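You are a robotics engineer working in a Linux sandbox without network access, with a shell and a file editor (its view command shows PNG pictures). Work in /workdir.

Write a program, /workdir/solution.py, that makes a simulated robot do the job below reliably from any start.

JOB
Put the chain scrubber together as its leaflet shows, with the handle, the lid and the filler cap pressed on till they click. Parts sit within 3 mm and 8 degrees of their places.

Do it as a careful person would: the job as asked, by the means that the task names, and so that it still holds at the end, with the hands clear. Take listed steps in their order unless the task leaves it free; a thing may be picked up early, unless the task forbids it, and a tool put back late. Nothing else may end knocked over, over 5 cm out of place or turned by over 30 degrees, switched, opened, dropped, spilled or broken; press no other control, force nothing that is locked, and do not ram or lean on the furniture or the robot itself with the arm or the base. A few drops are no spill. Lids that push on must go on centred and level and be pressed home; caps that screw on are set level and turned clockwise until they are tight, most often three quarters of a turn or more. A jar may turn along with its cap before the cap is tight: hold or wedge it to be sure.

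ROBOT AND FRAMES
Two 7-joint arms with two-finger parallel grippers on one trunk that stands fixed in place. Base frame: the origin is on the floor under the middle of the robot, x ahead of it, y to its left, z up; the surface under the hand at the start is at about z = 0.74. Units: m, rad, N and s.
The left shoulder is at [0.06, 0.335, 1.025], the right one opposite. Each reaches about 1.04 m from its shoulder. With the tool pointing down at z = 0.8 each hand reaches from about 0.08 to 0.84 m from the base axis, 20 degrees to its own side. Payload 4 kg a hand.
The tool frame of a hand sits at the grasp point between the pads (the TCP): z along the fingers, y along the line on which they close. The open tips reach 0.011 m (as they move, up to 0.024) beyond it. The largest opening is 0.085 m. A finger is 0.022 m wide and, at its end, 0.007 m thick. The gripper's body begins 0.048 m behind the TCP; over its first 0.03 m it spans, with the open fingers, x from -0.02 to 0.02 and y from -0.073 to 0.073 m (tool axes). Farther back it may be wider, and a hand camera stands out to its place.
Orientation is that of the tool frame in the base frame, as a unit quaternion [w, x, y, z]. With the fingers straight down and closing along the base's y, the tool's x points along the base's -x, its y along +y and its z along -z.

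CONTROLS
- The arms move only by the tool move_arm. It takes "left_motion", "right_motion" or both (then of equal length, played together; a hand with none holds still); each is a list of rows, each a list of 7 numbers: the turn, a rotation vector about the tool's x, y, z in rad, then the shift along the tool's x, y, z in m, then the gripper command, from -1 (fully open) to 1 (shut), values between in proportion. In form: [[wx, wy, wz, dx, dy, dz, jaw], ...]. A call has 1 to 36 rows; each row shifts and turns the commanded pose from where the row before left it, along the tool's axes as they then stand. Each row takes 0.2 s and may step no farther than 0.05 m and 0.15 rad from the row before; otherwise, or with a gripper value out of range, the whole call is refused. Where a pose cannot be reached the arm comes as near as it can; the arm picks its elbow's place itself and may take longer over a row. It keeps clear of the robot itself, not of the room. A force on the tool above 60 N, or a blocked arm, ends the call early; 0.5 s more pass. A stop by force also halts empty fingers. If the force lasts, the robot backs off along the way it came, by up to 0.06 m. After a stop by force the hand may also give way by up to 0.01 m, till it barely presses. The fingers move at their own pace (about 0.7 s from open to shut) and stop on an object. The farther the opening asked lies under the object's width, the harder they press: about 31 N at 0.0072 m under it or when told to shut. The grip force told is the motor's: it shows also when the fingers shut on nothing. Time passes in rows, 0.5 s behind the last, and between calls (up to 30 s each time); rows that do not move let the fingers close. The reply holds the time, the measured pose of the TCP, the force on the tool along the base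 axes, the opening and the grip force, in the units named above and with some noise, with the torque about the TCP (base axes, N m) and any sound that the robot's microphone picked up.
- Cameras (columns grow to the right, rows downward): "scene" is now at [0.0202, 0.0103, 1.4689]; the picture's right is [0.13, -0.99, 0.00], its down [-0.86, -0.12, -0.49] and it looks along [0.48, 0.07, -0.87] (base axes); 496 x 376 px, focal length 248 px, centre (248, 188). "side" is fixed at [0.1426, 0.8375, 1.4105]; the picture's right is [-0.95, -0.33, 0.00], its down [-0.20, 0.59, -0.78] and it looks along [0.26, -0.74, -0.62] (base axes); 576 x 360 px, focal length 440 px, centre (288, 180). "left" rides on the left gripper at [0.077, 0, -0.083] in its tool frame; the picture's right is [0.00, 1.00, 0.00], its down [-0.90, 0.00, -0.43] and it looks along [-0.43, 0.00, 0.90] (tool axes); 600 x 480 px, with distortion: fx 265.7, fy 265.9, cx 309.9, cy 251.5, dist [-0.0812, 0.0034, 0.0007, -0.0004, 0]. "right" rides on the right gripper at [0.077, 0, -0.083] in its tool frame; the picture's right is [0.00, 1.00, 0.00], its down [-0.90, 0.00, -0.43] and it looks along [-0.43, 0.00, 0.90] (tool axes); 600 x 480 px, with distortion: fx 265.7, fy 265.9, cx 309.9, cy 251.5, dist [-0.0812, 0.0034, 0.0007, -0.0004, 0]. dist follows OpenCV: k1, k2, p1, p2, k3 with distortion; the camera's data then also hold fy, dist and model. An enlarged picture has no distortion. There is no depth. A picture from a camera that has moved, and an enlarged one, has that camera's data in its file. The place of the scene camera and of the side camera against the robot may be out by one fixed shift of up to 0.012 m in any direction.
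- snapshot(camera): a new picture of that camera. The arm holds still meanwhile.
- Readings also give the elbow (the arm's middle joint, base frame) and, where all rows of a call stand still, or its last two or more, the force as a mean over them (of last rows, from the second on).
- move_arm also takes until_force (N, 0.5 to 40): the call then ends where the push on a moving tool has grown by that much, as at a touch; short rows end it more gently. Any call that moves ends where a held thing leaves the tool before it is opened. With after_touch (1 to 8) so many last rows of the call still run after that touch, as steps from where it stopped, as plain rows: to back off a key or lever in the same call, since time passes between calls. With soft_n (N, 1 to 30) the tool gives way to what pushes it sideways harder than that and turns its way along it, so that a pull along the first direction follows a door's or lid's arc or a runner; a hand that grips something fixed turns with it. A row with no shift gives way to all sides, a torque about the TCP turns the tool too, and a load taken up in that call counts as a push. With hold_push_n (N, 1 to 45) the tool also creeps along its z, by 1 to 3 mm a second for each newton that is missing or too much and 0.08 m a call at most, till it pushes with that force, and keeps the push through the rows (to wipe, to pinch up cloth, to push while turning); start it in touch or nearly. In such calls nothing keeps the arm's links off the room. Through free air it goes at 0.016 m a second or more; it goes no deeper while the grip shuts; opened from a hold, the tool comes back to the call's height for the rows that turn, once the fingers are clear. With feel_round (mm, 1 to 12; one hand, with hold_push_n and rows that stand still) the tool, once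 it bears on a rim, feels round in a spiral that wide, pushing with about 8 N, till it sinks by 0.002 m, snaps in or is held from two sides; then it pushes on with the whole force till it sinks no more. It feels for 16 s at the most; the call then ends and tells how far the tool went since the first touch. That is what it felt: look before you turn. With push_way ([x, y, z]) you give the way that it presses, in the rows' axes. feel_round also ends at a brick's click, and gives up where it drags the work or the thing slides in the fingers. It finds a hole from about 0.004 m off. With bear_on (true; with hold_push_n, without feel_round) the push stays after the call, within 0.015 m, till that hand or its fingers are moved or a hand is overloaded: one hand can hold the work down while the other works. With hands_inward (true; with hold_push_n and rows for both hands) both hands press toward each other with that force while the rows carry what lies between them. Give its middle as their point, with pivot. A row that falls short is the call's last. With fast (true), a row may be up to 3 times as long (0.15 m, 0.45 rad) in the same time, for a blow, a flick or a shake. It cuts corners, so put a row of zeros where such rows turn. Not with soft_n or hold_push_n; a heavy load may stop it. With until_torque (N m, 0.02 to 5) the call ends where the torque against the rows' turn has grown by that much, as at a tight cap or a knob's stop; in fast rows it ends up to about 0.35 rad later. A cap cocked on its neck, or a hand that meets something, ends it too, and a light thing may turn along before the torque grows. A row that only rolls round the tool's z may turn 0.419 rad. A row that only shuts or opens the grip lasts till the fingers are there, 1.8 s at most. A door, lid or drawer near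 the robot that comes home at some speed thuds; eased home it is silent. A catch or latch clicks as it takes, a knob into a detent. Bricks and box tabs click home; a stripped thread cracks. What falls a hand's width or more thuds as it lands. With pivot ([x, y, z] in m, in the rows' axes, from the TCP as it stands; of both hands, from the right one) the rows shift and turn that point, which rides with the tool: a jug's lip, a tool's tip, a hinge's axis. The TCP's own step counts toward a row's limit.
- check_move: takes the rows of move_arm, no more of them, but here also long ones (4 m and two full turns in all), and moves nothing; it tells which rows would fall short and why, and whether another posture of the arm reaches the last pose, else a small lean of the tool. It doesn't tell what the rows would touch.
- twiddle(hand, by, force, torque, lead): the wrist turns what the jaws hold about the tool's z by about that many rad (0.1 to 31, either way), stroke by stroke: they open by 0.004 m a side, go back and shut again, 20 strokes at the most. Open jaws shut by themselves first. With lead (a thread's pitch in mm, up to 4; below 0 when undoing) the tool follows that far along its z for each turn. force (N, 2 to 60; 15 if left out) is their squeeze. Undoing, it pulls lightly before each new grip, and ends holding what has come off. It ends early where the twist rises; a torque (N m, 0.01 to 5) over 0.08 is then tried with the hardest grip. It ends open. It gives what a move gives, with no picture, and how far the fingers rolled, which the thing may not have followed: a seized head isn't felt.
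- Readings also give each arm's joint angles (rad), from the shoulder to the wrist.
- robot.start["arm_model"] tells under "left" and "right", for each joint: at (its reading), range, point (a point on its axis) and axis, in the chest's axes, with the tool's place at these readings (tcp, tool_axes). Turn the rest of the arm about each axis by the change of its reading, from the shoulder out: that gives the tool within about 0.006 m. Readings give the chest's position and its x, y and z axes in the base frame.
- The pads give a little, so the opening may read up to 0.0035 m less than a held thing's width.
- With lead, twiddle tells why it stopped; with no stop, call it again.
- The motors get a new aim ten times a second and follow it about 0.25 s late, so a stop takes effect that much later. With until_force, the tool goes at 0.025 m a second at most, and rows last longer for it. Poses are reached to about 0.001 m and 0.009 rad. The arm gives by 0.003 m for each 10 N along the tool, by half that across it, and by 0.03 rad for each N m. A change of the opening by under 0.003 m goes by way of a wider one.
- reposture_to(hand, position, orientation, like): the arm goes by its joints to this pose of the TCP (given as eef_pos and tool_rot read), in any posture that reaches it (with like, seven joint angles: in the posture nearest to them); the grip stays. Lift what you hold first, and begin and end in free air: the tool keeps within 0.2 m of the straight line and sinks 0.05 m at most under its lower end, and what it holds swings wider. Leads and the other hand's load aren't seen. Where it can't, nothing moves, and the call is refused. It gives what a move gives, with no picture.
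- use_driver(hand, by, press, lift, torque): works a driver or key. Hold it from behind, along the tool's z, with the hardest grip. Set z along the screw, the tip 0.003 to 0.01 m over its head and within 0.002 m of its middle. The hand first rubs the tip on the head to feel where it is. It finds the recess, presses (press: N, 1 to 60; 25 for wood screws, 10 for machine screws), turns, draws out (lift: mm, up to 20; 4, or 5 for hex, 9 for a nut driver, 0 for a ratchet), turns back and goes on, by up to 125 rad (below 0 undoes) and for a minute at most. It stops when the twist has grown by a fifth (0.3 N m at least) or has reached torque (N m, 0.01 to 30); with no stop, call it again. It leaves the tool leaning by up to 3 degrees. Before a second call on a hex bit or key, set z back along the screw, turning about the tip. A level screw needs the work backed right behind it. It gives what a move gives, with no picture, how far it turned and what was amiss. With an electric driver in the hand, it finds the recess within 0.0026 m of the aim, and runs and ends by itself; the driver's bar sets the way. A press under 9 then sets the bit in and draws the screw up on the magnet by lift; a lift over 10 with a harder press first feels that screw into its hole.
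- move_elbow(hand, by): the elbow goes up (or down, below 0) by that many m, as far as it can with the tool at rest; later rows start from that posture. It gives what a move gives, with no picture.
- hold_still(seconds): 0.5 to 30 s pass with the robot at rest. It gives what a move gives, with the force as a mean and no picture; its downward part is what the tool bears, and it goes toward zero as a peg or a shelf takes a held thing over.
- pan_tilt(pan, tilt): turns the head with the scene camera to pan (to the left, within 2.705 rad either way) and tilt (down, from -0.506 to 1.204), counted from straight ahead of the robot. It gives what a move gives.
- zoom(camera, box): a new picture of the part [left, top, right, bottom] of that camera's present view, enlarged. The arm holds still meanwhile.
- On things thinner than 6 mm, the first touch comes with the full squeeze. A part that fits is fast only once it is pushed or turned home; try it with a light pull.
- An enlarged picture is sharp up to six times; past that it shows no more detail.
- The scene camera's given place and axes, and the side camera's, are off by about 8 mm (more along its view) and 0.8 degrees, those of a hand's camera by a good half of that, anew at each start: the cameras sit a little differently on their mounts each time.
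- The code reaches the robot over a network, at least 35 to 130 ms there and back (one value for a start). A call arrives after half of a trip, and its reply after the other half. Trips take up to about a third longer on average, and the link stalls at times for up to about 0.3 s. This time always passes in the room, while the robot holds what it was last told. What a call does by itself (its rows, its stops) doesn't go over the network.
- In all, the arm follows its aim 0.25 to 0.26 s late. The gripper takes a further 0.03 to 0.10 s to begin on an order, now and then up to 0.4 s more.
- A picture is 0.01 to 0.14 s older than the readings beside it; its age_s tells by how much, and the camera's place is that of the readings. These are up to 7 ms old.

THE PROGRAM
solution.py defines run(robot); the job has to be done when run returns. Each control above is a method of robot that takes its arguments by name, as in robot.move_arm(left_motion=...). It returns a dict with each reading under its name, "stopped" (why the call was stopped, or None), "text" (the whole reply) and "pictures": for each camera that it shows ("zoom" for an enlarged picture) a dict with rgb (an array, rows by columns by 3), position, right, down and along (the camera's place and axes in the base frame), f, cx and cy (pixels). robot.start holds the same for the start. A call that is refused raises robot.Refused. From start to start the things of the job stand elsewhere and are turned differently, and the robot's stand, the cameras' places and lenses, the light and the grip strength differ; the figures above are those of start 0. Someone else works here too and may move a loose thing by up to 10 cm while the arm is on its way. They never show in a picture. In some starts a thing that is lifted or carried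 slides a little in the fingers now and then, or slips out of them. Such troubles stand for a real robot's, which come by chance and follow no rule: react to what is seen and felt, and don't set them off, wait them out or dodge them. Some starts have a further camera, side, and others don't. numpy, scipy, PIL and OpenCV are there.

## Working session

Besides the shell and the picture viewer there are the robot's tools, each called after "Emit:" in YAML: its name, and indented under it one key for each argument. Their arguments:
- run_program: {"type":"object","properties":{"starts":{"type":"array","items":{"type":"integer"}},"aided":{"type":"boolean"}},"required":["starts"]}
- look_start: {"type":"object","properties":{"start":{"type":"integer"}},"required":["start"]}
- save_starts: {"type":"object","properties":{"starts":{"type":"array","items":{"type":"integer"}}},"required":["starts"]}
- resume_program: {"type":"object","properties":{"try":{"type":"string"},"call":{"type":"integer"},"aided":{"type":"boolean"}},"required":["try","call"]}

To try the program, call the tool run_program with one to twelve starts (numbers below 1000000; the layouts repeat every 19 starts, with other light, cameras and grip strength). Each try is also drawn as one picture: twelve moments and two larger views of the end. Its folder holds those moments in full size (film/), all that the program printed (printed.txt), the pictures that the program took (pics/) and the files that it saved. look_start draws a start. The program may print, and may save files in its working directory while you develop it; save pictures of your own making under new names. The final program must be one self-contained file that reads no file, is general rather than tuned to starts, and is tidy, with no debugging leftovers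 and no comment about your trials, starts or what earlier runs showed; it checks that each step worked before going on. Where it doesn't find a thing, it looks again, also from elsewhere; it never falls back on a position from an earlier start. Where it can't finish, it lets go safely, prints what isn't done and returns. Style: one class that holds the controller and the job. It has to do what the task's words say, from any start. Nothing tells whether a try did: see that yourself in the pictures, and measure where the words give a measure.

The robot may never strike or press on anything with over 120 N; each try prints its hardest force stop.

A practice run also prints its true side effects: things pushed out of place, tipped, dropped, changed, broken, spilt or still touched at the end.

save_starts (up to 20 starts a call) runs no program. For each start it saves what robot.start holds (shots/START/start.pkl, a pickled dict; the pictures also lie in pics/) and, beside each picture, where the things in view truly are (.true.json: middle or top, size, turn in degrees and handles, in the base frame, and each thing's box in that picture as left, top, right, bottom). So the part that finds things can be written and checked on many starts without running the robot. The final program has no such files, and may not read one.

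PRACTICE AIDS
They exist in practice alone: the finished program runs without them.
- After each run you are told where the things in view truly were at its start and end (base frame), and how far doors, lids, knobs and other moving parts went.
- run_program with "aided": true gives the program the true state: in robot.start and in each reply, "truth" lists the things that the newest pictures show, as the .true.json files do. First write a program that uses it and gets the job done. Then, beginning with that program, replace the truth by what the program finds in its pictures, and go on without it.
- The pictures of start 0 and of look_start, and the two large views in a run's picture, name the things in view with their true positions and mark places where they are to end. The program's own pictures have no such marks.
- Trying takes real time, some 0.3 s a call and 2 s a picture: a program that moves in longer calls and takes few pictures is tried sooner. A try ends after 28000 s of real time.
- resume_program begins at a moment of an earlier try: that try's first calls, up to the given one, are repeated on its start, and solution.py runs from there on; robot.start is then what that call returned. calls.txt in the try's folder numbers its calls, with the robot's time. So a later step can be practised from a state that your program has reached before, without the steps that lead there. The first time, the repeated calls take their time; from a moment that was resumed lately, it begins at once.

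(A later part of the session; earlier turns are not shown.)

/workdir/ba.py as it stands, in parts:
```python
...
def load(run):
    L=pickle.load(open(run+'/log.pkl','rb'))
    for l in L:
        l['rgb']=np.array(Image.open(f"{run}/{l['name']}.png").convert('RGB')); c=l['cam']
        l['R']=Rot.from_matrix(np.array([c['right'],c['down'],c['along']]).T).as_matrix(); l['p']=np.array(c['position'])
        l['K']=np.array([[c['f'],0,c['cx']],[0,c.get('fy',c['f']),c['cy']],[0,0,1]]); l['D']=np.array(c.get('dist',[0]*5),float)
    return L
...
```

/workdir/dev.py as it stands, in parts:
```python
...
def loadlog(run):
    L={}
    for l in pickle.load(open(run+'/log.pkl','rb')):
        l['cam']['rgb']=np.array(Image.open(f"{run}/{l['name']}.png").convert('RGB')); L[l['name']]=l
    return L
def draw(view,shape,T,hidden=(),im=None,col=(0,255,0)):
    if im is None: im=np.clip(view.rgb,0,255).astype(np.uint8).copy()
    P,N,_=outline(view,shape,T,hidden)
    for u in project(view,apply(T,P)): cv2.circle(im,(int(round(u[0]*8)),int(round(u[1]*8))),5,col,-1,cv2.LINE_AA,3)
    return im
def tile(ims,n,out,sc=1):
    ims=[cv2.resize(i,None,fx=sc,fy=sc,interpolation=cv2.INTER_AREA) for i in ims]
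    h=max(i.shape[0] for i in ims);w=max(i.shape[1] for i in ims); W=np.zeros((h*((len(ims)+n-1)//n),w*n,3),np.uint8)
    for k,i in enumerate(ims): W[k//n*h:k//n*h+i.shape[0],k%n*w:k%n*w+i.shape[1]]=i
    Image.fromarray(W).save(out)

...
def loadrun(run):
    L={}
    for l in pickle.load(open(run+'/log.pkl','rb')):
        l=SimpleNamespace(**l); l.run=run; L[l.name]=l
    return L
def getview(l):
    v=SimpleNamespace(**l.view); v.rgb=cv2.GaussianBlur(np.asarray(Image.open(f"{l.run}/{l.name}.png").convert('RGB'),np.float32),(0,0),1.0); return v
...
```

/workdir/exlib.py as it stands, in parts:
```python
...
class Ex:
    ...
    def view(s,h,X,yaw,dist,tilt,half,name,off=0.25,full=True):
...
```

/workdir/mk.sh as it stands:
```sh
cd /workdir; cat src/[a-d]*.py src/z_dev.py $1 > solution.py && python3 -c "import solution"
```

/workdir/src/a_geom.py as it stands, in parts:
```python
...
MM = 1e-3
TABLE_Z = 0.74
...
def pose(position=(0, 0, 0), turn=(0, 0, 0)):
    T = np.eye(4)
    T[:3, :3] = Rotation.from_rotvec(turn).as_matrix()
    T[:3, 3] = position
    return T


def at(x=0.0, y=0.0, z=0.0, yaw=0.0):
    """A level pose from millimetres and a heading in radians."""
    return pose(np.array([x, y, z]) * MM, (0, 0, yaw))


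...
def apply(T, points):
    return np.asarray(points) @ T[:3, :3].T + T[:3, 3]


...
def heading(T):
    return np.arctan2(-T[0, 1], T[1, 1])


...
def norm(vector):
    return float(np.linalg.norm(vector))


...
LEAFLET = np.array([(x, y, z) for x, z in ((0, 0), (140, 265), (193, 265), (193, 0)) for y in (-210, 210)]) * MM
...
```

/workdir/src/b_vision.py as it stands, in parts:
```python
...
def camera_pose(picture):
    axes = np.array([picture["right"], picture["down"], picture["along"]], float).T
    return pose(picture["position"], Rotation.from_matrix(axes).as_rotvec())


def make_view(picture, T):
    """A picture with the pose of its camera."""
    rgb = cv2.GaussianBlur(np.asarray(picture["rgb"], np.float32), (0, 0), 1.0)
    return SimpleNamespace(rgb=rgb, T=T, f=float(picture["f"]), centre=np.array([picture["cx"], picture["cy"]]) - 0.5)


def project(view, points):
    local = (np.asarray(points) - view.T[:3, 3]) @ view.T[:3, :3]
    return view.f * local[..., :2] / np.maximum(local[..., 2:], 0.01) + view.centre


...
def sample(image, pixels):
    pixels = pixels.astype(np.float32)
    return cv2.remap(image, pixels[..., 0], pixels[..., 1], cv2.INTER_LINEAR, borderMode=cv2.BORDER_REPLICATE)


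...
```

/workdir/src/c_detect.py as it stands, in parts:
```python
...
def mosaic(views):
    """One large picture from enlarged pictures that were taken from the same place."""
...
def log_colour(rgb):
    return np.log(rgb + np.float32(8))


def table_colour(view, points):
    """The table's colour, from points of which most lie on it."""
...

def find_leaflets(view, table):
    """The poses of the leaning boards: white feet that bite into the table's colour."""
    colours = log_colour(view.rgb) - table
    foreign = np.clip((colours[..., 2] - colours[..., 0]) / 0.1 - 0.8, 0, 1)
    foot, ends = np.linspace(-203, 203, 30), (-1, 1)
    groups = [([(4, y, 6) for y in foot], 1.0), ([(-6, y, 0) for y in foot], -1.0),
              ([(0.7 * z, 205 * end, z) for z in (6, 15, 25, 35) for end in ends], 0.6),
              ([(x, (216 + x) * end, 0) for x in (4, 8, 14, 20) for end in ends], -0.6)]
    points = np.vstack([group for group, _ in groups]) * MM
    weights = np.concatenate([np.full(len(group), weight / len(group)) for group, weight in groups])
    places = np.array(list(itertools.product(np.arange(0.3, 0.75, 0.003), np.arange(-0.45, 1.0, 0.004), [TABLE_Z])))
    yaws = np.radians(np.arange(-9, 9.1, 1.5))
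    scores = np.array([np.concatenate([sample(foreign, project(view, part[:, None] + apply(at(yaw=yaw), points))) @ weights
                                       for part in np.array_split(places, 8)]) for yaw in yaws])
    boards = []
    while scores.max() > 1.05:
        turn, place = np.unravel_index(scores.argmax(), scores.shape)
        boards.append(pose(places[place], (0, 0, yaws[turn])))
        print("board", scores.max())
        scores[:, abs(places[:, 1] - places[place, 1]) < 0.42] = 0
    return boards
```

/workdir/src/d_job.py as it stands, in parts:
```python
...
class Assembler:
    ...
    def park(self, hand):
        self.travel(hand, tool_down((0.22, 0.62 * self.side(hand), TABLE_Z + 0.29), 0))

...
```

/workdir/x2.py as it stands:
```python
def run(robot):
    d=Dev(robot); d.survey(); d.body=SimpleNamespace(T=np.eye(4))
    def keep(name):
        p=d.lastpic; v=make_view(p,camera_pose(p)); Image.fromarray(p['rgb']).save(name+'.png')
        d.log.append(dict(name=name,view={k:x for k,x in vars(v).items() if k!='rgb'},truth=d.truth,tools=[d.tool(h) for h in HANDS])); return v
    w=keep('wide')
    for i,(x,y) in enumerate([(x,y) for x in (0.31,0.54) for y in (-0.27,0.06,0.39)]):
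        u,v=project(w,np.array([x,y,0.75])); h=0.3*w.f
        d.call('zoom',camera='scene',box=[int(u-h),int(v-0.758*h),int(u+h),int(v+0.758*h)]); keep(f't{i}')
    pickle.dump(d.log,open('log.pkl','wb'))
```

View /workdir/v/a.png

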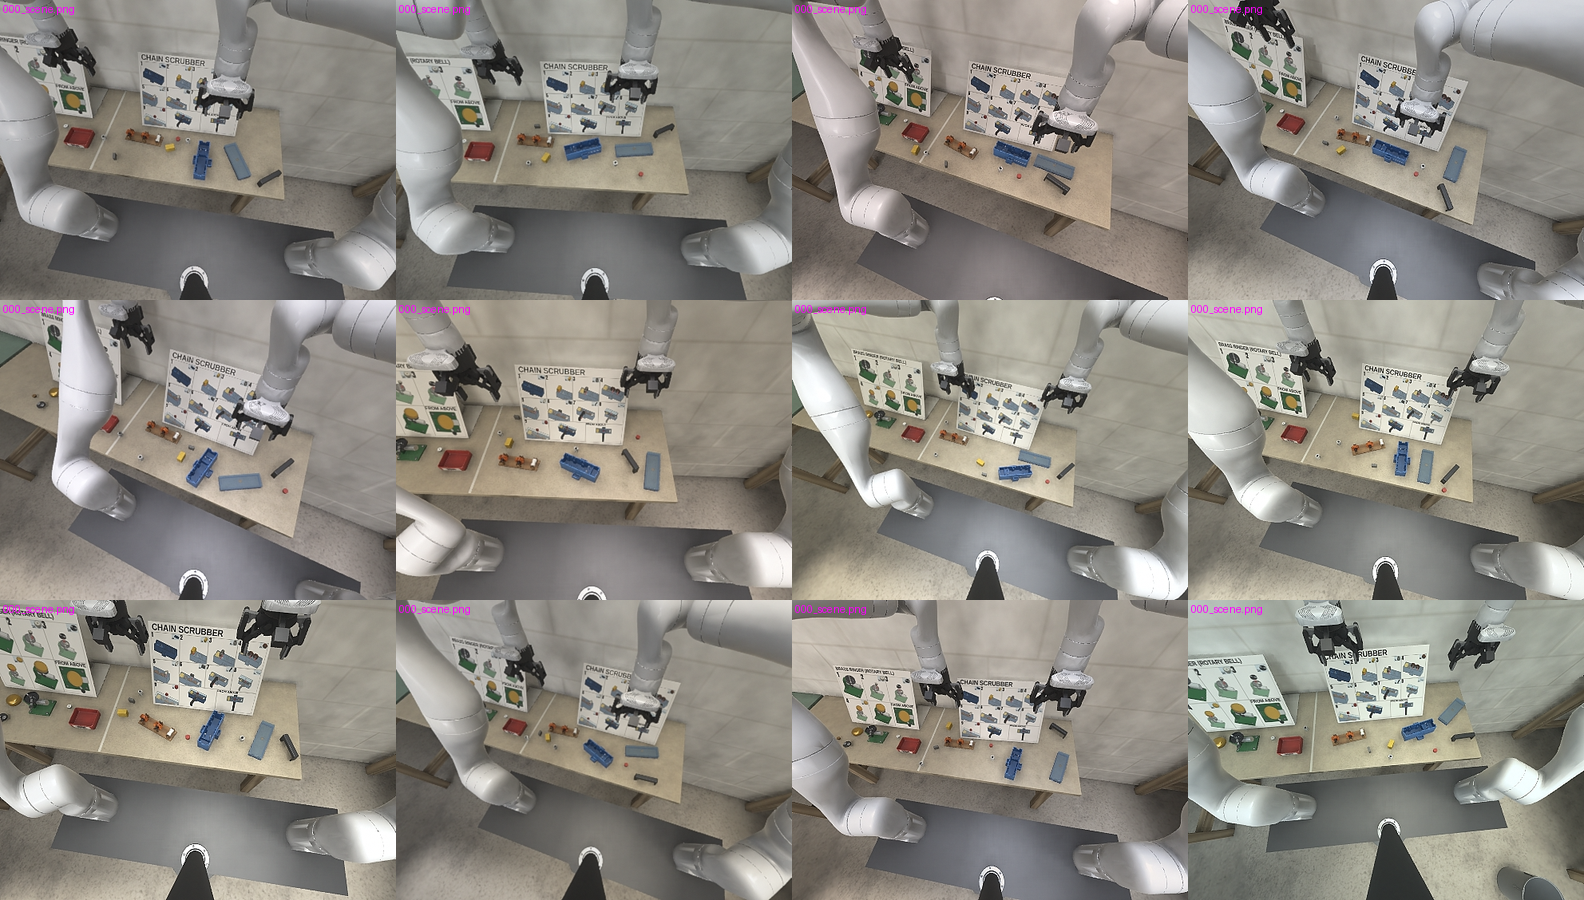

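```bash
cd /workdir && sed -i 's/(0.22, 0.62 \* self.side/(0.22, 0.58 * self.side/' src/d_job.py && sh mk.sh x2.py
```

```text
(no output)
```

Emit:
run_program:
  starts: [19,21,23,25,27,28,29,31,33,34,35,37]
  aided: true

```text
start 19: the program ran to its end; ended at 20 s after 13 calls; force stops 0; side effects: none; picture: runs/012_start19/film.png
truly, at the start (base frame, m): scrubber body middle [0.356, 0.031, 0.766], turned 180.0 degrees; brush wheel middle [0.436, 0.357, 0.765], turned -94.0 degrees; brush wheel middle [0.431, 0.29, 0.765], turned -94.0 degrees; guide roller middle [0.428, 0.232, 0.765], turned -94.0 degrees; side brush middle [0.402, 0.467, 0.75], turned 173.0 degrees; side brush middle [0.445, 0.107, 0.75], turned -120.0 degrees; wiper pad middle [0.397, 0.175, 0.754], turned 22.0 degrees; swarf magnet middle [0.322, 0.39, 0.751], turned -164.0 degrees; scrubber handle middle [0.321, -0.236, 0.76], turned -143.0 degrees; scrubber lid middle [0.383, -0.108, 0.751], turned 27.0 degrees; filler cap middle [0.447, 0.151, 0.748], turned 0.0 degrees; leaflet middle [0.597, 0.118, 0.873], turned -89.0 degrees; brush stand middle [0.432, 0.298, 0.754], turned -94.0 degrees; scrap tray middle [0.383, 0.565, 0.754], turned -90.0 degrees; new gear middle [0.433, 0.655, 0.746], turned -90.0 degrees; leaflet middle [0.594, 0.77, 0.873], turned -90.0 degrees
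truly, at the end (base frame, m): scrubber body middle [0.356, 0.031, 0.766], turned 180.0 degrees; brush wheel middle [0.436, 0.357, 0.765], turned -94.0 degrees; brush wheel middle [0.431, 0.29, 0.765], turned -94.0 degrees; guide roller middle [0.428, 0.232, 0.765], turned -94.0 degrees; side brush middle [0.402, 0.467, 0.75], turned 173.0 degrees; side brush middle [0.445, 0.107, 0.75], turned -120.0 degrees; wiper pad middle [0.397, 0.175, 0.754], turned 22.0 degrees; swarf magnet middle [0.322, 0.39, 0.751], turned -164.0 degrees; scrubber handle middle [0.321, -0.236, 0.76], turned -143.0 degrees; scrubber lid middle [0.383, -0.108, 0.751], turned 27.0 degrees; filler cap middle [0.447, 0.151, 0.748], turned 0.0 degrees; scrap tray middle [0.383, 0.565, 0.754], turned -90.0 degrees; new gear middle [0.433, 0.655, 0.746], turned -90.0 degrees

start 21: the program ran to its end; ended at 20 s after 13 calls; force stops 0; side effects: none; picture: runs/012_start21/film.png
truly, at the start (base frame, m): scrubber body middle [0.415, 0.078, 0.766], turned -70.0 degrees; brush wheel middle [0.456, 0.351, 0.765], turned -93.0 degrees; brush wheel middle [0.453, 0.283, 0.765], turned -93.0 degrees; guide roller middle [0.45, 0.225, 0.765], turned -93.0 degrees; side brush middle [0.341, 0.296, 0.75], turned -125.0 degrees; side brush middle [0.362, -0.061, 0.75], turned 166.0 degrees; wiper pad middle [0.369, 0.228, 0.754], turned -115.0 degrees; swarf magnet middle [0.53, 0.299, 0.751], turned 96.0 degrees; scrubber handle middle [0.531, -0.277, 0.76], turned -150.0 degrees; scrubber lid middle [0.43, -0.14, 0.751], turned -83.0 degrees; filler cap middle [0.32, -0.164, 0.748], turned -38.0 degrees; leaflet middle [0.596, 0.036, 0.873], turned -89.0 degrees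; brush stand middle [0.453, 0.292, 0.754], turned -93.0 degrees; scrap tray middle [0.383, 0.515, 0.754], turned -90.0 degrees; new gear middle [0.433, 0.605, 0.746], turned -90.0 degrees; leaflet middle [0.593, 0.72, 0.873], turned -90.0 degrees
truly, at the end (base frame, m): scrubber body middle [0.415, 0.078, 0.766], turned -70.0 degrees; brush wheel middle [0.456, 0.351, 0.765], turned -93.0 degrees; brush wheel middle [0.453, 0.283, 0.765], turned -93.0 degrees; guide roller middle [0.45, 0.225, 0.765], turned -93.0 degrees; side brush middle [0.341, 0.296, 0.75], turned -125.0 degrees; side brush middle [0.362, -0.061, 0.75], turned 166.0 degrees; wiper pad middle [0.369, 0.228, 0.754], turned -115.0 degrees; swarf magnet middle [0.53, 0.299, 0.751], turned 96.0 degrees; scrubber handle middle [0.531, -0.277, 0.76], turned -150.0 degrees; scrubber lid middle [0.43, -0.14, 0.751], turned -83.0 degrees; filler cap middle [0.32, -0.164, 0.748], turned -38.0 degrees; scrap tray middle [0.383, 0.515, 0.754], turned -90.0 degrees; new gear middle [0.433, 0.605, 0.746], turned -90.0 degrees; leaflet middle [0.593, 0.72, 0.873], turned -90.0 degrees

start 23: the program ran to its end; ended at 19 s after 13 calls; force stops 0; side effects: none; picture: runs/012_start23/film.png
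truly, at the start (base frame, m): scrubber body middle [0.47, 0.11, 0.766], turned -94.0 degrees; brush wheel middle [0.445, 0.394, 0.765], turned -101.0 degrees; brush wheel middle [0.433, 0.327, 0.765], turned -101.0 degrees; guide roller middle [0.422, 0.27, 0.765], turned -101.0 degrees; side brush middle [0.389, 0.134, 0.75], turned 129.0 degrees; side brush middle [0.352, 0.462, 0.75], turned 83.0 degrees; wiper pad middle [0.348, 0.512, 0.754], turned -83.0 degrees; swarf magnet middle [0.333, 0.355, 0.751], turned 25.0 degrees; scrubber handle middle [0.399, -0.091, 0.76], turned -21.0 degrees; scrubber lid middle [0.478, -0.069, 0.751], turned -95.0 degrees; filler cap middle [0.385, 0.054, 0.748], turned -140.0 degrees; brush stand middle [0.434, 0.336, 0.754], turned -101.0 degrees; scrap tray middle [0.433, 0.565, 0.754], turned -90.0 degrees; leaflet middle [0.639, 0.166, 0.873], turned -87.0 degrees; new gear middle [0.483, 0.655, 0.746], turned -90.0 degrees; leaflet middle [0.643, 0.77, 0.873], turned -90.0 degrees
truly, at the end (base frame, m): scrubber body middle [0.47, 0.11, 0.766], turned -94.0 degrees; brush wheel middle [0.445, 0.394, 0.765], turned -101.0 degrees; brush wheel middle [0.433, 0.327, 0.765], turned -101.0 degrees; guide roller middle [0.422, 0.27, 0.765], turned -101.0 degrees; side brush middle [0.389, 0.134, 0.75], turned 129.0 degrees; side brush middle [0.352, 0.462, 0.75], turned 83.0 degrees; wiper pad middle [0.348, 0.512, 0.754], turned -83.0 degrees; swarf magnet middle [0.333, 0.355, 0.751], turned 25.0 degrees; scrubber handle middle [0.399, -0.091, 0.76], turned -21.0 degrees; scrubber lid middle [0.478, -0.069, 0.751], turned -95.0 degrees; filler cap middle [0.385, 0.054, 0.748], turned -140.0 degrees; scrap tray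 middle [0.433, 0.565, 0.754], turned -90.0 degrees; new gear middle [0.483, 0.655, 0.746], turned -90.0 degrees; brush stand middle [0.434, 0.336, 0.754], turned -101.0 degrees

start 25: the program ran to its end; ended at 18 s after 13 calls; force stops 0; side effects: none; picture: runs/012_start25/film.png
truly, at the start (base frame, m): scrubber body middle [0.36, 0.131, 0.766], turned -92.0 degrees; brush wheel middle [0.37, 0.371, 0.765], turned -83.0 degrees; brush wheel middle [0.379, 0.304, 0.765], turned -83.0 degrees; guide roller middle [0.386, 0.246, 0.765], turned -83.0 degrees; side brush middle [0.443, 0.436, 0.75], turned 132.0 degrees; side brush middle [0.352, -0.015, 0.75], turned 118.0 degrees; wiper pad middle [0.295, 0.334, 0.754], turned -115.0 degrees; swarf magnet middle [0.303, 0.417, 0.751], turned -87.0 degrees; scrubber handle middle [0.258, -0.127, 0.76], turned 125.0 degrees; scrubber lid middle [0.416, -0.138, 0.751], turned -6.0 degrees; filler cap middle [0.31, 0.001, 0.748], turned 85.0 degrees; leaflet middle [0.544, 0.82, 0.873], turned -90.0 degrees; new gear middle [0.383, 0.705, 0.746], turned -90.0 degrees; scrap tray middle [0.333, 0.615, 0.754], turned -90.0 degrees; leaflet middle [0.544, 0.15, 0.873], turned -90.0 degrees; brush stand middle [0.378, 0.312, 0.754], turned -83.0 degrees
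truly, at the end (base frame, m): scrubber body middle [0.36, 0.131, 0.766], turned -92.0 degrees; brush wheel middle [0.37, 0.371, 0.765], turned -83.0 degrees; brush wheel middle [0.379, 0.304, 0.765], turned -83.0 degrees; guide roller middle [0.386, 0.246, 0.765], turned -83.0 degrees; side brush middle [0.443, 0.436, 0.75], turned 132.0 degrees; side brush middle [0.352, -0.015, 0.75], turned 118.0 degrees; wiper pad middle [0.295, 0.334, 0.754], turned -115.0 degrees; swarf magnet middle [0.303, 0.417, 0.751], turned -87.0 degrees; scrubber handle middle [0.258, -0.127, 0.76], turned 125.0 degrees; scrubber lid middle [0.416, -0.138, 0.751], turned -6.0 degrees; filler cap middle [0.31, 0.001, 0.748], turned 85.0 degrees; scrap tray middle [0.333, 0.615, 0.754], turned -90.0 degrees; new gear middle [0.383, 0.705, 0.746], turned -90.0 degrees; brush stand middle [0.378, 0.312, 0.754], turned -83.0 degrees; leaflet middle [0.544, 0.82, 0.873], turned -90.0 degrees

start 27: the program ran to its end; ended at 19 s after 13 calls; force stops 0; side effects: none; picture: runs/012_start27/film.png
truly, at the start (base frame, m): scrubber body middle [0.303, 0.125, 0.766], turned 170.0 degrees; brush wheel middle [0.396, 0.412, 0.765], turned -92.0 degrees; brush wheel middle [0.394, 0.344, 0.765], turned -92.0 degrees; guide roller middle [0.392, 0.286, 0.765], turned -92.0 degrees; side brush middle [0.308, 0.516, 0.75], turned -94.0 degrees; side brush middle [0.247, 0.375, 0.75], turned -43.0 degrees; wiper pad middle [0.316, 0.225, 0.754], turned -94.0 degrees; swarf magnet middle [0.372, 0.207, 0.751], turned -89.0 degrees; scrubber handle middle [0.43, -0.156, 0.76], turned 60.0 degrees; scrubber lid middle [0.313, -0.023, 0.751], turned -61.0 degrees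; filler cap middle [0.348, -0.187, 0.748], turned 44.0 degrees; leaflet middle [0.538, 0.175, 0.873], turned -90.0 degrees; brush stand middle [0.394, 0.353, 0.754], turned -92.0 degrees; scrap tray middle [0.333, 0.615, 0.754], turned -90.0 degrees; new gear middle [0.383, 0.705, 0.746], turned -90.0 degrees
truly, at the end (base frame, m): scrubber body middle [0.303, 0.125, 0.766], turned 170.0 degrees; brush wheel middle [0.396, 0.412, 0.765], turned -92.0 degrees; brush wheel middle [0.394, 0.344, 0.765], turned -92.0 degrees; guide roller middle [0.392, 0.286, 0.765], turned -92.0 degrees; side brush middle [0.308, 0.516, 0.75], turned -94.0 degrees; side brush middle [0.247, 0.375, 0.75], turned -43.0 degrees; wiper pad middle [0.316, 0.225, 0.754], turned -94.0 degrees; swarf magnet middle [0.372, 0.207, 0.751], turned -89.0 degrees; scrubber handle middle [0.43, -0.156, 0.76], turned 60.0 degrees; scrubber lid middle [0.313, -0.023, 0.751], turned -61.0 degrees; filler cap middle [0.348, -0.187, 0.748], turned 44.0 degrees; scrap tray middle [0.333, 0.615, 0.754], turned -90.0 degrees; new gear middle [0.383, 0.705, 0.746], turned -90.0 degrees; brush stand middle [0.394, 0.353, 0.754], turned -92.0 degrees; leaflet middle [0.544, 0.82, 0.873], turned -90.0 degrees

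start 28: the program ran to its end; ended at 20 s after 13 calls; force stops 0; side effects: none; picture: runs/012_start28/film.png
truly, at the start (base frame, m): scrubber body middle [0.362, 0.066, 0.766], turned 66.0 degrees; brush wheel middle [0.395, 0.372, 0.765], turned -97.0 degrees; brush wheel middle [0.387, 0.304, 0.765], turned -97.0 degrees; guide roller middle [0.379, 0.247, 0.765], turned -97.0 degrees; side brush middle [0.455, 0.088, 0.75], turned 149.0 degrees; side brush middle [0.523, 0.426, 0.75], turned 102.0 degrees; wiper pad middle [0.473, 0.372, 0.754], turned 83.0 degrees; swarf magnet middle [0.617, 0.376, 0.751], turned -97.0 degrees; scrubber handle middle [0.405, -0.131, 0.76], turned -62.0 degrees; scrubber lid middle [0.37, -0.217, 0.751], turned -10.0 degrees; filler cap middle [0.527, -0.173, 0.748], turned 137.0 degrees; leaflet middle [0.588, 0.101, 0.873], turned -92.0 degrees; brush stand middle [0.388, 0.313, 0.754], turned -97.0 degrees; scrap tray middle [0.383, 0.565, 0.754], turned -90.0 degrees
truly, at the end (base frame, m): scrubber body middle [0.362, 0.066, 0.766], turned 66.0 degrees; brush wheel middle [0.395, 0.372, 0.765], turned -97.0 degrees; brush wheel middle [0.387, 0.304, 0.765], turned -97.0 degrees; guide roller middle [0.379, 0.247, 0.765], turned -97.0 degrees; side brush middle [0.455, 0.088, 0.75], turned 149.0 degrees; side brush middle [0.523, 0.426, 0.75], turned 102.0 degrees; wiper pad middle [0.473, 0.372, 0.754], turned 83.0 degrees; swarf magnet middle [0.617, 0.376, 0.751], turned -97.0 degrees; scrubber handle middle [0.405, -0.131, 0.76], turned -62.0 degrees; scrubber lid middle [0.37, -0.217, 0.751], turned -10.0 degrees; filler cap middle [0.527, -0.173, 0.748], turned 137.0 degrees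; scrap tray middle [0.383, 0.565, 0.754], turned -90.0 degrees; new gear middle [0.433, 0.655, 0.746], turned -90.0 degrees; brush stand middle [0.388, 0.313, 0.754], turned -97.0 degrees

start 29: the program ran to its end; ended at 19 s after 13 calls; force stops 0; side effects: none; picture: runs/012_start29/film.png
truly, at the start (base frame, m): scrubber body middle [0.326, -0.014, 0.766], turned -68.0 degrees; brush wheel middle [0.432, 0.408, 0.765], turned -91.0 degrees; brush wheel middle [0.431, 0.34, 0.765], turned -91.0 degrees; guide roller middle [0.43, 0.282, 0.765], turned -91.0 degrees; side brush middle [0.512, 0.428, 0.75], turned -76.0 degrees; side brush middle [0.304, 0.391, 0.75], turned 146.0 degrees; wiper pad middle [0.33, 0.158, 0.754], turned 161.0 degrees; swarf magnet middle [0.276, 0.121, 0.751], turned -91.0 degrees; scrubber handle middle [0.406, -0.249, 0.76], turned -124.0 degrees; scrubber lid middle [0.433, -0.095, 0.751], turned -90.0 degrees; filler cap middle [0.331, -0.174, 0.748], turned 115.0 degrees; leaflet middle [0.581, 0.147, 0.873], turned -92.0 degrees; brush stand middle [0.431, 0.348, 0.754], turned -91.0 degrees; scrap tray middle [0.383, 0.565, 0.754], turned -90.0 degrees
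truly, at the end (base frame, m): scrubber body middle [0.326, -0.014, 0.766], turned -68.0 degrees; brush wheel middle [0.432, 0.408, 0.765], turned -91.0 degrees; brush wheel middle [0.431, 0.34, 0.765], turned -91.0 degrees; guide roller middle [0.43, 0.282, 0.765], turned -91.0 degrees; side brush middle [0.512, 0.428, 0.75], turned -76.0 degrees; side brush middle [0.304, 0.391, 0.75], turned 146.0 degrees; wiper pad middle [0.33, 0.158, 0.754], turned 161.0 degrees; swarf magnet middle [0.276, 0.121, 0.751], turned -91.0 degrees; scrubber handle middle [0.406, -0.249, 0.76], turned -124.0 degrees; scrubber lid middle [0.433, -0.095, 0.751], turned -90.0 degrees; filler cap middle [0.331, -0.174, 0.748], turned 115.0 degrees; scrap tray middle [0.383, 0.565, 0.754], turned -90.0 degrees; new gear middle [0.433, 0.655, 0.746], turned -90.0 degrees; brush stand middle [0.431, 0.348, 0.754], turned -91.0 degrees

start 31: the program ran to its end; ended at 27 s after 14 calls; force stops 0; side effects: none; picture: runs/012_start31/film.png
truly, at the start (base frame, m): scrubber body middle [0.371, 0.023, 0.766], turned -174.0 degrees; brush wheel middle [0.373, 0.245, 0.765], turned -61.0 degrees; brush wheel middle [0.406, 0.186, 0.765], turned -61.0 degrees; guide roller middle [0.434, 0.135, 0.765], turned -61.0 degrees; side brush middle [0.39, 0.337, 0.75], turned -112.0 degrees; side brush middle [0.296, 0.404, 0.75], turned 91.0 degrees; wiper pad middle [0.563, 0.307, 0.754], turned -7.0 degrees; swarf magnet middle [0.312, 0.139, 0.751], turned 97.0 degrees; scrubber handle middle [0.348, -0.194, 0.76], turned 57.0 degrees; scrubber lid middle [0.366, -0.088, 0.751], turned 179.0 degrees; filler cap middle [0.273, -0.176, 0.748], turned 38.0 degrees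; leaflet middle [0.596, 0.061, 0.873], turned -90.0 degrees; brush stand middle [0.402, 0.193, 0.754], turned -61.0 degrees; scrap tray middle [0.383, 0.565, 0.754], turned -90.0 degrees; new gear middle [0.433, 0.655, 0.746], turned -90.0 degrees
truly, at the end (base frame, m): scrubber body middle [0.371, 0.023, 0.766], turned -174.0 degrees; brush wheel middle [0.373, 0.245, 0.765], turned -61.0 degrees; brush wheel middle [0.406, 0.186, 0.765], turned -61.0 degrees; guide roller middle [0.434, 0.135, 0.765], turned -61.0 degrees; side brush middle [0.39, 0.337, 0.75], turned -112.0 degrees; side brush middle [0.296, 0.404, 0.75], turned 91.0 degrees; wiper pad middle [0.563, 0.307, 0.754], turned -7.0 degrees; swarf magnet middle [0.312, 0.139, 0.751], turned 97.0 degrees; scrubber handle middle [0.348, -0.194, 0.76], turned 57.0 degrees; scrubber lid middle [0.366, -0.088, 0.751], turned 179.0 degrees; filler cap middle [0.273, -0.176, 0.748], turned 38.0 degrees; scrap tray middle [0.383, 0.565, 0.754], turned -90.0 degrees; new gear middle [0.433, 0.655, 0.746], turned -90.0 degrees

start 33: the program ran to its end; ended at 27 s after 14 calls; force stops 0; side effects: none; picture: runs/012_start33/film.png
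truly, at the start (base frame, m): scrubber body middle [0.395, 0.005, 0.766], turned -18.0 degrees; brush wheel middle [0.413, 0.274, 0.765], turned -113.0 degrees; brush wheel middle [0.386, 0.211, 0.765], turned -113.0 degrees; guide roller middle [0.363, 0.158, 0.765], turned -113.0 degrees; side brush middle [0.383, -0.121, 0.75], turned -72.0 degrees; side brush middle [0.544, 0.326, 0.75], turned 160.0 degrees; wiper pad middle [0.43, 0.371, 0.754], turned -176.0 degrees; swarf magnet middle [0.498, 0.354, 0.751], turned -101.0 degrees; scrubber handle middle [0.366, -0.297, 0.76], turned 113.0 degrees; scrubber lid middle [0.388, -0.197, 0.751], turned 162.0 degrees; filler cap middle [0.359, 0.09, 0.748], turned 93.0 degrees; brush stand middle [0.389, 0.219, 0.754], turned -113.0 degrees; leaflet middle [0.594, 0.05, 0.873], turned -90.0 degrees; scrap tray middle [0.383, 0.515, 0.754], turned -90.0 degrees; new gear middle [0.433, 0.605, 0.746], turned -90.0 degrees; leaflet middle [0.594, 0.72, 0.873], turned -90.0 degrees
truly, at the end (base frame, m): scrubber body middle [0.395, 0.005, 0.766], turned -18.0 degrees; brush wheel middle [0.413, 0.274, 0.765], turned -113.0 degrees; brush wheel middle [0.386, 0.211, 0.765], turned -113.0 degrees; guide roller middle [0.363, 0.158, 0.765], turned -113.0 degrees; side brush middle [0.383, -0.121, 0.75], turned -72.0 degrees; side brush middle [0.544, 0.326, 0.75], turned 160.0 degrees; wiper pad middle [0.43, 0.371, 0.754], turned -176.0 degrees; swarf magnet middle [0.498, 0.354, 0.751], turned -101.0 degrees; scrubber handle middle [0.366, -0.297, 0.76], turned 113.0 degrees; scrubber lid middle [0.388, -0.197, 0.751], turned 162.0 degrees; filler cap middle [0.359, 0.09, 0.748], turned 93.0 degrees; scrap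 tray middle [0.383, 0.515, 0.754], turned -90.0 degrees; new gear middle [0.433, 0.605, 0.746], turned -90.0 degrees; leaflet middle [0.594, 0.72, 0.873], turned -90.0 degrees

start 34: the program ran to its end; ended at 19 s after 13 calls; force stops 0; side effects: none; picture: runs/012_start34/film.png
truly, at the start (base frame, m): scrubber body middle [0.36, 0.103, 0.766], turned 65.0 degrees; brush wheel middle [0.442, 0.376, 0.765], turned -87.0 degrees; brush wheel middle [0.446, 0.308, 0.765], turned -87.0 degrees; guide roller middle [0.449, 0.25, 0.765], turned -87.0 degrees; side brush middle [0.337, 0.314, 0.75], turned 44.0 degrees; side brush middle [0.343, 0.477, 0.75], turned -22.0 degrees; wiper pad middle [0.374, 0.371, 0.754], turned -61.0 degrees; swarf magnet middle [0.389, 0.424, 0.751], turned 4.0 degrees; scrubber handle middle [0.306, -0.137, 0.76], turned -177.0 degrees; scrubber lid middle [0.443, -0.097, 0.751], turned -76.0 degrees; filler cap middle [0.351, -0.04, 0.748], turned -68.0 degrees; brush stand middle [0.445, 0.316, 0.754], turned -87.0 degrees; leaflet middle [0.6, 0.055, 0.873], turned -90.0 degrees; scrap tray middle [0.383, 0.565, 0.754], turned -90.0 degrees; new gear middle [0.433, 0.655, 0.746], turned -90.0 degrees
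truly, at the end (base frame, m): scrubber body middle [0.36, 0.103, 0.766], turned 65.0 degrees; brush wheel middle [0.442, 0.376, 0.765], turned -87.0 degrees; brush wheel middle [0.446, 0.308, 0.765], turned -87.0 degrees; guide roller middle [0.449, 0.25, 0.765], turned -87.0 degrees; side brush middle [0.337, 0.314, 0.75], turned 44.0 degrees; side brush middle [0.343, 0.477, 0.75], turned -22.0 degrees; wiper pad middle [0.374, 0.371, 0.754], turned -61.0 degrees; swarf magnet middle [0.389, 0.424, 0.751], turned 4.0 degrees; scrubber handle middle [0.306, -0.137, 0.76], turned -177.0 degrees; scrubber lid middle [0.443, -0.097, 0.751], turned -76.0 degrees; filler cap middle [0.351, -0.04, 0.748], turned -68.0 degrees; scrap tray middle [0.383, 0.565, 0.754], turned -90.0 degrees; new gear middle [0.433, 0.655, 0.746], turned -90.0 degrees; brush stand middle [0.445, 0.316, 0.754], turned -87.0 degrees

start 35: the program ran to its end; ended at 27 s after 14 calls; force stops 0; side effects: none; picture: runs/012_start35/film.png
truly, at the start (base frame, m): scrubber body middle [0.403, -0.039, 0.766], turned 169.0 degrees; brush wheel middle [0.488, 0.316, 0.765], turned -90.0 degrees; brush wheel middle [0.488, 0.248, 0.765], turned -90.0 degrees; guide roller middle [0.488, 0.19, 0.765], turned -90.0 degrees; side brush middle [0.426, 0.069, 0.75], turned 85.0 degrees; side brush middle [0.34, 0.411, 0.75], turned 42.0 degrees; wiper pad middle [0.593, 0.344, 0.754], turned -98.0 degrees; swarf magnet middle [0.443, 0.371, 0.751], turned -64.0 degrees; scrubber handle middle [0.644, -0.261, 0.76], turned 142.0 degrees; scrubber lid middle [0.425, -0.257, 0.751], turned 162.0 degrees; filler cap middle [0.498, 0.088, 0.748], turned 154.0 degrees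; brush stand middle [0.488, 0.257, 0.754], turned -90.0 degrees; leaflet middle [0.636, 0.059, 0.873], turned -87.0 degrees; scrap tray middle [0.433, 0.515, 0.754], turned -90.0 degrees; new gear middle [0.483, 0.605, 0.746], turned -90.0 degrees
truly, at the end (base frame, m): scrubber body middle [0.403, -0.039, 0.766], turned 169.0 degrees; brush wheel middle [0.488, 0.316, 0.765], turned -90.0 degrees; brush wheel middle [0.488, 0.248, 0.765], turned -90.0 degrees; guide roller middle [0.488, 0.19, 0.765], turned -90.0 degrees; side brush middle [0.426, 0.069, 0.75], turned 85.0 degrees; side brush middle [0.34, 0.411, 0.75], turned 42.0 degrees; wiper pad middle [0.593, 0.344, 0.754], turned -98.0 degrees; swarf magnet middle [0.443, 0.371, 0.751], turned -64.0 degrees; scrubber handle middle [0.644, -0.261, 0.76], turned 142.0 degrees; scrubber lid middle [0.425, -0.257, 0.751], turned 162.0 degrees; filler cap middle [0.498, 0.088, 0.748], turned 154.0 degrees; scrap tray middle [0.433, 0.515, 0.754], turned -90.0 degrees; new gear middle [0.483, 0.605, 0.746], turned -90.0 degrees

start 37: the program ran to its end; ended at 27 s after 14 calls; force stops 0; side effects: none; picture: runs/012_start37/film.png
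truly, at the start (base frame, m): scrubber body middle [0.353, -0.179, 0.766], turned 104.0 degrees; brush wheel middle [0.346, 0.208, 0.765], turned -80.0 degrees; brush wheel middle [0.358, 0.141, 0.765], turned -80.0 degrees; guide roller middle [0.368, 0.084, 0.765], turned -80.0 degrees; side brush middle [0.42, 0.354, 0.75], turned -12.0 degrees; side brush middle [0.239, -0.036, 0.75], turned -110.0 degrees; wiper pad middle [0.299, -0.044, 0.754], turned -117.0 degrees; swarf magnet middle [0.282, 0.057, 0.751], turned -165.0 degrees; scrubber handle middle [0.303, -0.379, 0.76], turned -177.0 degrees; scrubber lid middle [0.452, -0.366, 0.751], turned -48.0 degrees; filler cap middle [0.252, -0.241, 0.748], turned 19.0 degrees; leaflet middle [0.537, -0.007, 0.873], turned -89.0 degrees; brush stand middle [0.356, 0.15, 0.754], turned -80.0 degrees; scrap tray middle [0.333, 0.415, 0.754], turned -90.0 degrees
truly, at the end (base frame, m): scrubber body middle [0.353, -0.179, 0.766], turned 104.0 degrees; brush wheel middle [0.346, 0.208, 0.765], turned -80.0 degrees; brush wheel middle [0.358, 0.141, 0.765], turned -80.0 degrees; guide roller middle [0.368, 0.084, 0.765], turned -80.0 degrees; side brush middle [0.42, 0.354, 0.75], turned -12.0 degrees; side brush middle [0.239, -0.036, 0.75], turned -110.0 degrees; wiper pad middle [0.299, -0.044, 0.754], turned -117.0 degrees; swarf magnet middle [0.282, 0.057, 0.751], turned -165.0 degrees; scrubber handle middle [0.303, -0.379, 0.76], turned -177.0 degrees; scrubber lid middle [0.452, -0.366, 0.751], turned -48.0 degrees; filler cap middle [0.252, -0.241, 0.748], turned 19.0 degrees; new gear middle [0.383, 0.505, 0.746], turned -90.0 degrees; scrap tray middle [0.333, 0.415, 0.754], turned -90.0 degrees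; leaflet middle [0.543, 0.62, 0.873], turned -90.0 degrees
```

```bash
cd /workdir; cat >> dev.py <<'E'

def fulltruth(start):
    out=[]
    for f in sorted(glob.glob(f'/workdir/shots/{start%19}/pics/*.true.json')):
        for t in json.load(open(f))['things']:
            if not any(u['name']==t['name'] and norm(np.subtract(u['centre'],t['centre']))<0.005 for u in out): out.append(t)
    return out
def surveys():
    for run in sorted(glob.glob('/workdir/runs/008_*'))+sorted(glob.glob('/workdir/runs/012_*')):
        s=int(run.split('start')[1])
        if '008' in run: V={k:make_view(l['cam'],camera_pose(l['cam'])) for k,l in loadlog(run).items()}
        else: V={k:getview(l) for k,l in loadrun(run).items()}
        yield s,V['wide'],mosaic([V[f't{i}'] for i in range(6)]),fulltruth(s)
E
cat > t7.py <<'E'
from dev import *
ims=[];ms=[]
for s,w,m,t in surveys():
    ims.append(w.rgb.astype(np.uint8)[40:280]);
    if s in (13,37,23,28):
        pts=np.array(list(itertools.product(np.arange(0.3,0.5,0.01),np.arange(-0.25,0.45,0.01),[TABLE_Z])))
        c=log_colour(m.rgb)-table_colour(m,pts); ms+= [m.rgb.astype(np.uint8),np.clip(np.dstack([128+(c[...,0]-c[...,1])*500,128+c.mean(2)*100,128+(c[...,2]-c[...,0])*500]),0,255).astype(np.uint8)]
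tile(ims[6:],4,'v/a.png',0.8); tile(ms,4,'v/b.png',0.45)
E
python3 t7.py
```

```text
(no output)
```

View /workdir/v/a.png

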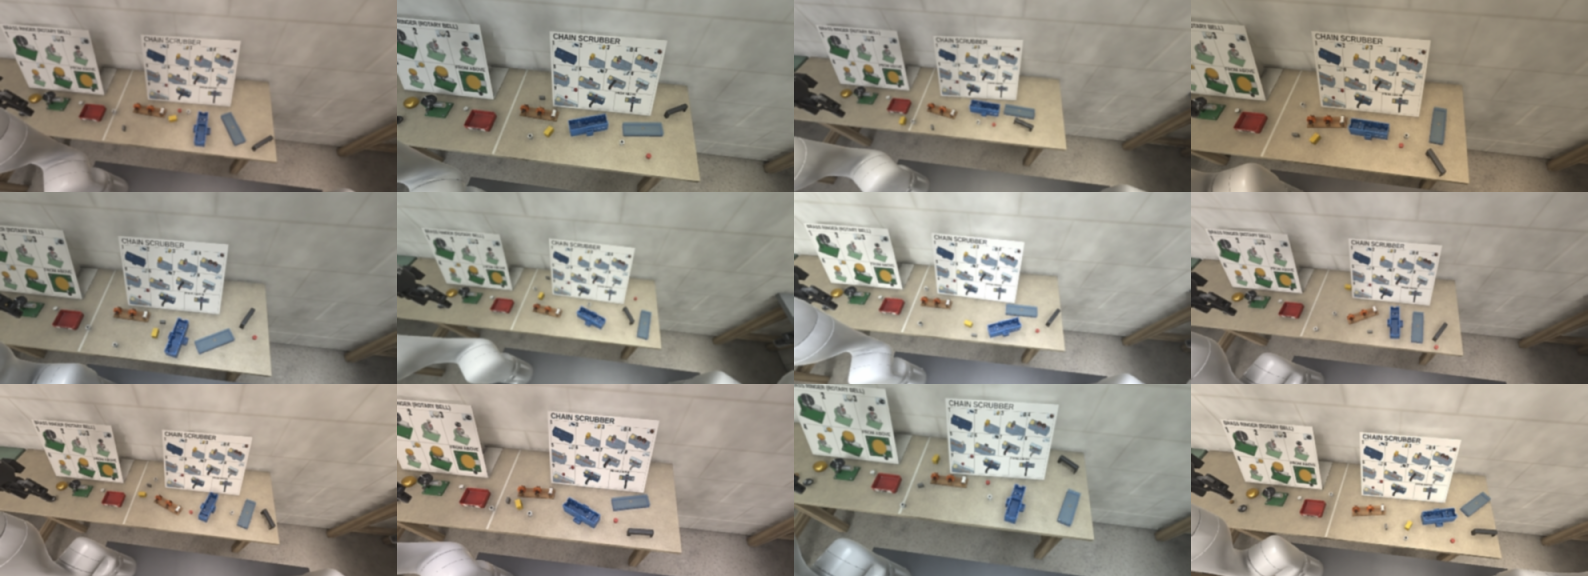

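View /workdir/v/b.png

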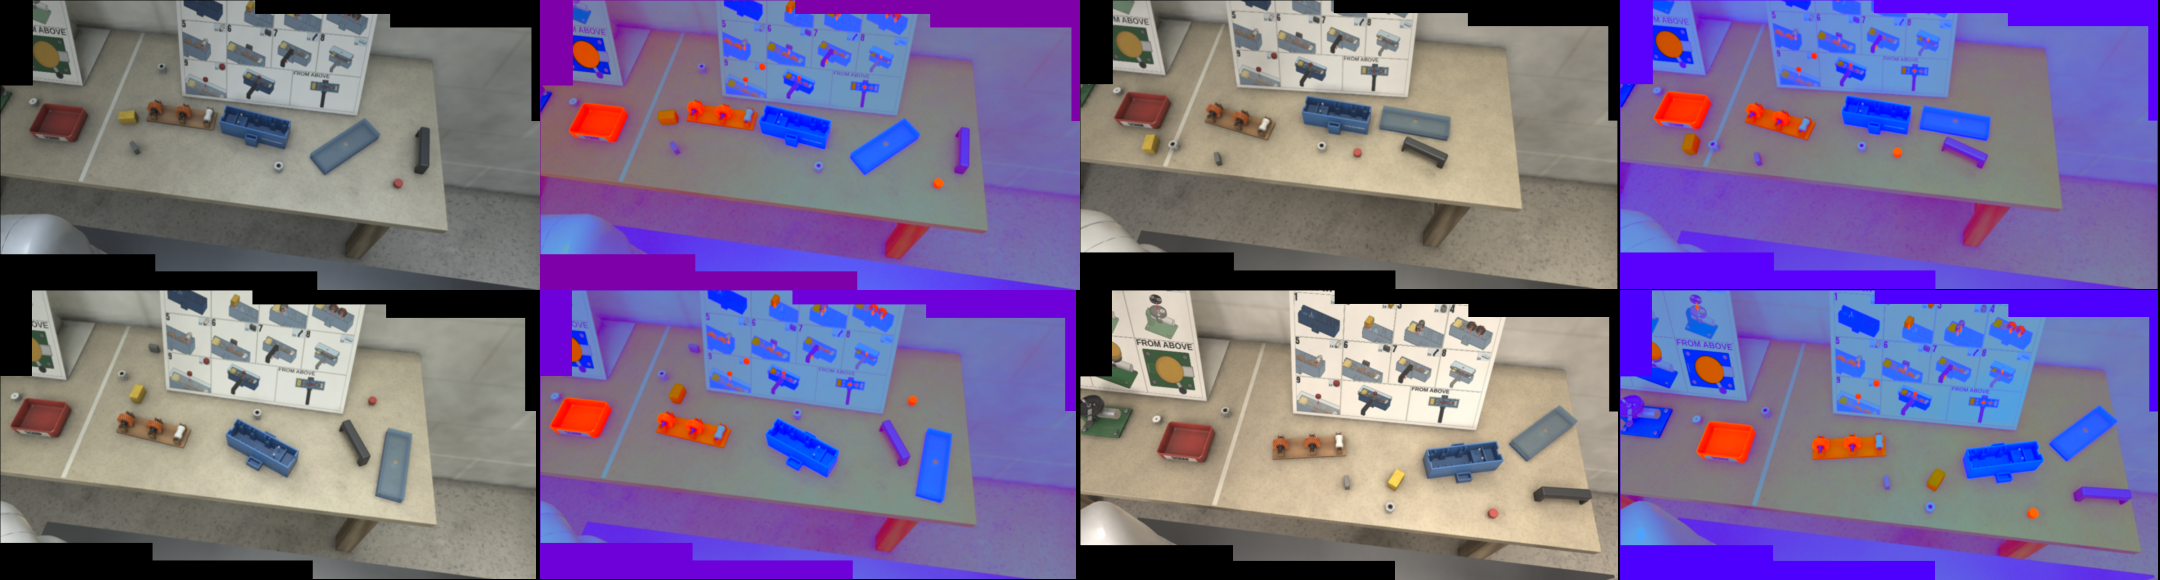

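```bash
cd /workdir && python3 - <<'E'
s=open('src/c_detect.py').read()
a=s.index('def find_leaflets')
s=s[:a]+'''def find_leaflets(view):
    """The poses of the leaning white boards, found by their borders."""
    def border(inset):
        across, up = np.linspace(-200, 200, 16), np.linspace(10, 290, 12)
        spots = [(y, h) for y in across for h in (inset, 300 - inset)]
        spots += [(y, h) for h in up for y in (inset - 210, 210 - inset)]
        return np.array([(0.467 * h, y, 0.883 * h) for y, h in spots]) * MM

    def whiteness(places, points):
        return sample(white, project(view, places[:, None] + points))

    white = log_colour(view.rgb) @ np.float32((-0.5, 0, 1.5))
    places = np.array(list(itertools.product(np.arange(0.35, 0.7, 0.005), np.arange(-0.3, 1.0, 0.005), [TABLE_Z])))
    yaws = np.radians(np.arange(-6, 6.1, 1.5))
    scores = np.array([np.clip((whiteness(places, apply(at(yaw=yaw), border(5)))
                                - whiteness(places, apply(at(yaw=yaw), border(-5)))) / 0.15, -1, 1).mean(1)
                       for yaw in yaws])
    boards = []
    while scores.max() > 0.35:
        turn, place = np.unravel_index(scores.argmax(), scores.shape)
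        boards.append(pose(places[place], (0, 0, yaws[turn])))
        print("board", scores.max().round(2), end=" ")
        scores[:, abs(places[:, 1] - places[place, 1]) < 0.42] = 0
    print("next", scores.max().round(2), end=" ")
    return boards
'''
open('src/c_detect.py','w').write(s)
E
cat > t5.py <<'E'
from dev import *
import time
ims=[];data={}
for s,w,m,truth in surveys():
    t=time.time(); B=find_leaflets(w); o=[]
    for b in B:
        c=apply(b,[0.0965,0,0])[:2]; ts=[t for t in truth if t['name']=='leaflet']; u=min(ts,key=lambda t:norm(c-t['centre'][:2]))
        o.append((((c-u['centre'][:2])*1e3).round(),round(np.degrees(heading(b)))-90-u['yaw']))
    print(s,o,round(time.time()-t,1)); im=None
    for b in B: im=draw(w,[LEAFLET],b,im=im)
    ims.append(im[40:220,:400]); data[s]=B
pickle.dump(data,open('boards.pkl','wb'))
tile(ims[:12],4,'v/a.png')
E
python3 t5.py
```

```text
board 0.64 board 0.6 next 0.0 1 [(array([-18.,   8.]), 2.0), (array([-11.,   2.]), 4.0)] 0.9
board 0.92 board 0.56 next 0.0 13 [(array([ 31., -14.]), 0.0), (array([ 36., 651.]), 0.0)] 0.8
board 0.69 board 0.55 next 0.0 17 [(array([15., -4.]), -1.0), (array([-10., 668.]), 0.0)] 0.8
board 0.78 board 0.65 next 0.0 3 [(array([25., 14.]), 1.0), (array([  9., 687.]), 3.0)] 0.8
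board 0.84 board 0.78 next 0.0 5 [(array([11., 15.]), 1.0), (array([ 22., 730.]), -2.0)] 0.8
board 0.86 board 0.61 next 0.0 7 [(array([ 3., 10.]), 2.0), (array([-7.,  0.]), 0.0)] 0.8
board 0.63 board 0.55 next 0.0 19 [(array([13.,  8.]), 2.0), (array([39., -6.]), -3.0)] 0.9
board 0.92 board 0.78 next 0.0 21 [(array([-19.,   4.]), -1.0), (array([-11.,   0.]), 0.0)] 0.8
board 0.85 board 0.83 next 0.19 23 [(array([17., -5.]), 0.0), (array([ 18., -10.]), 0.0)] 0.8
board 0.61 board 0.59 next 0.18 25 [(array([3., 0.]), 0.0), (array([  8., 155.]), 6.0)] 0.8
board 0.95 board 0.72 next 0.14 27 [(array([-11.,  -5.]), 0.0), (array([-17., -12.]), 2.0)] 0.7
board 0.7 board 0.57 next 0.0 28 [(array([ 14., 685.]), 2.0), (array([13., 12.]), 0.0)] 0.8
board 0.83 board 0.83 next 0.2 29 [(array([ 31., 633.]), 2.0), (array([20., 10.]), 0.0)] 0.8
board 0.73 board 0.6 next 0.0 31 [(array([-2., 10.]), 0.0), (array([0., 1.]), -2.0)] 0.8
board 0.78 board 0.55 next 0.0 33 [(array([  8., 680.]), 0.0), (array([ 32., -10.]), -3.0)] 0.8
board 0.78 board 0.55 next 0.0 34 [(array([16., 10.]), -3.0), (array([18., 15.]), 0.0)] 0.8
board 0.7 board 0.59 next 0.0 35 [(array([ 50., 684.]), -1.0), (array([ 55., -12.]), -5.0)] 0.8
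board 0.96 board 0.68 next 0.0 37 [(array([29.,  5.]), 1.0), (array([ 40., 637.]), -1.0)] 0.8
```

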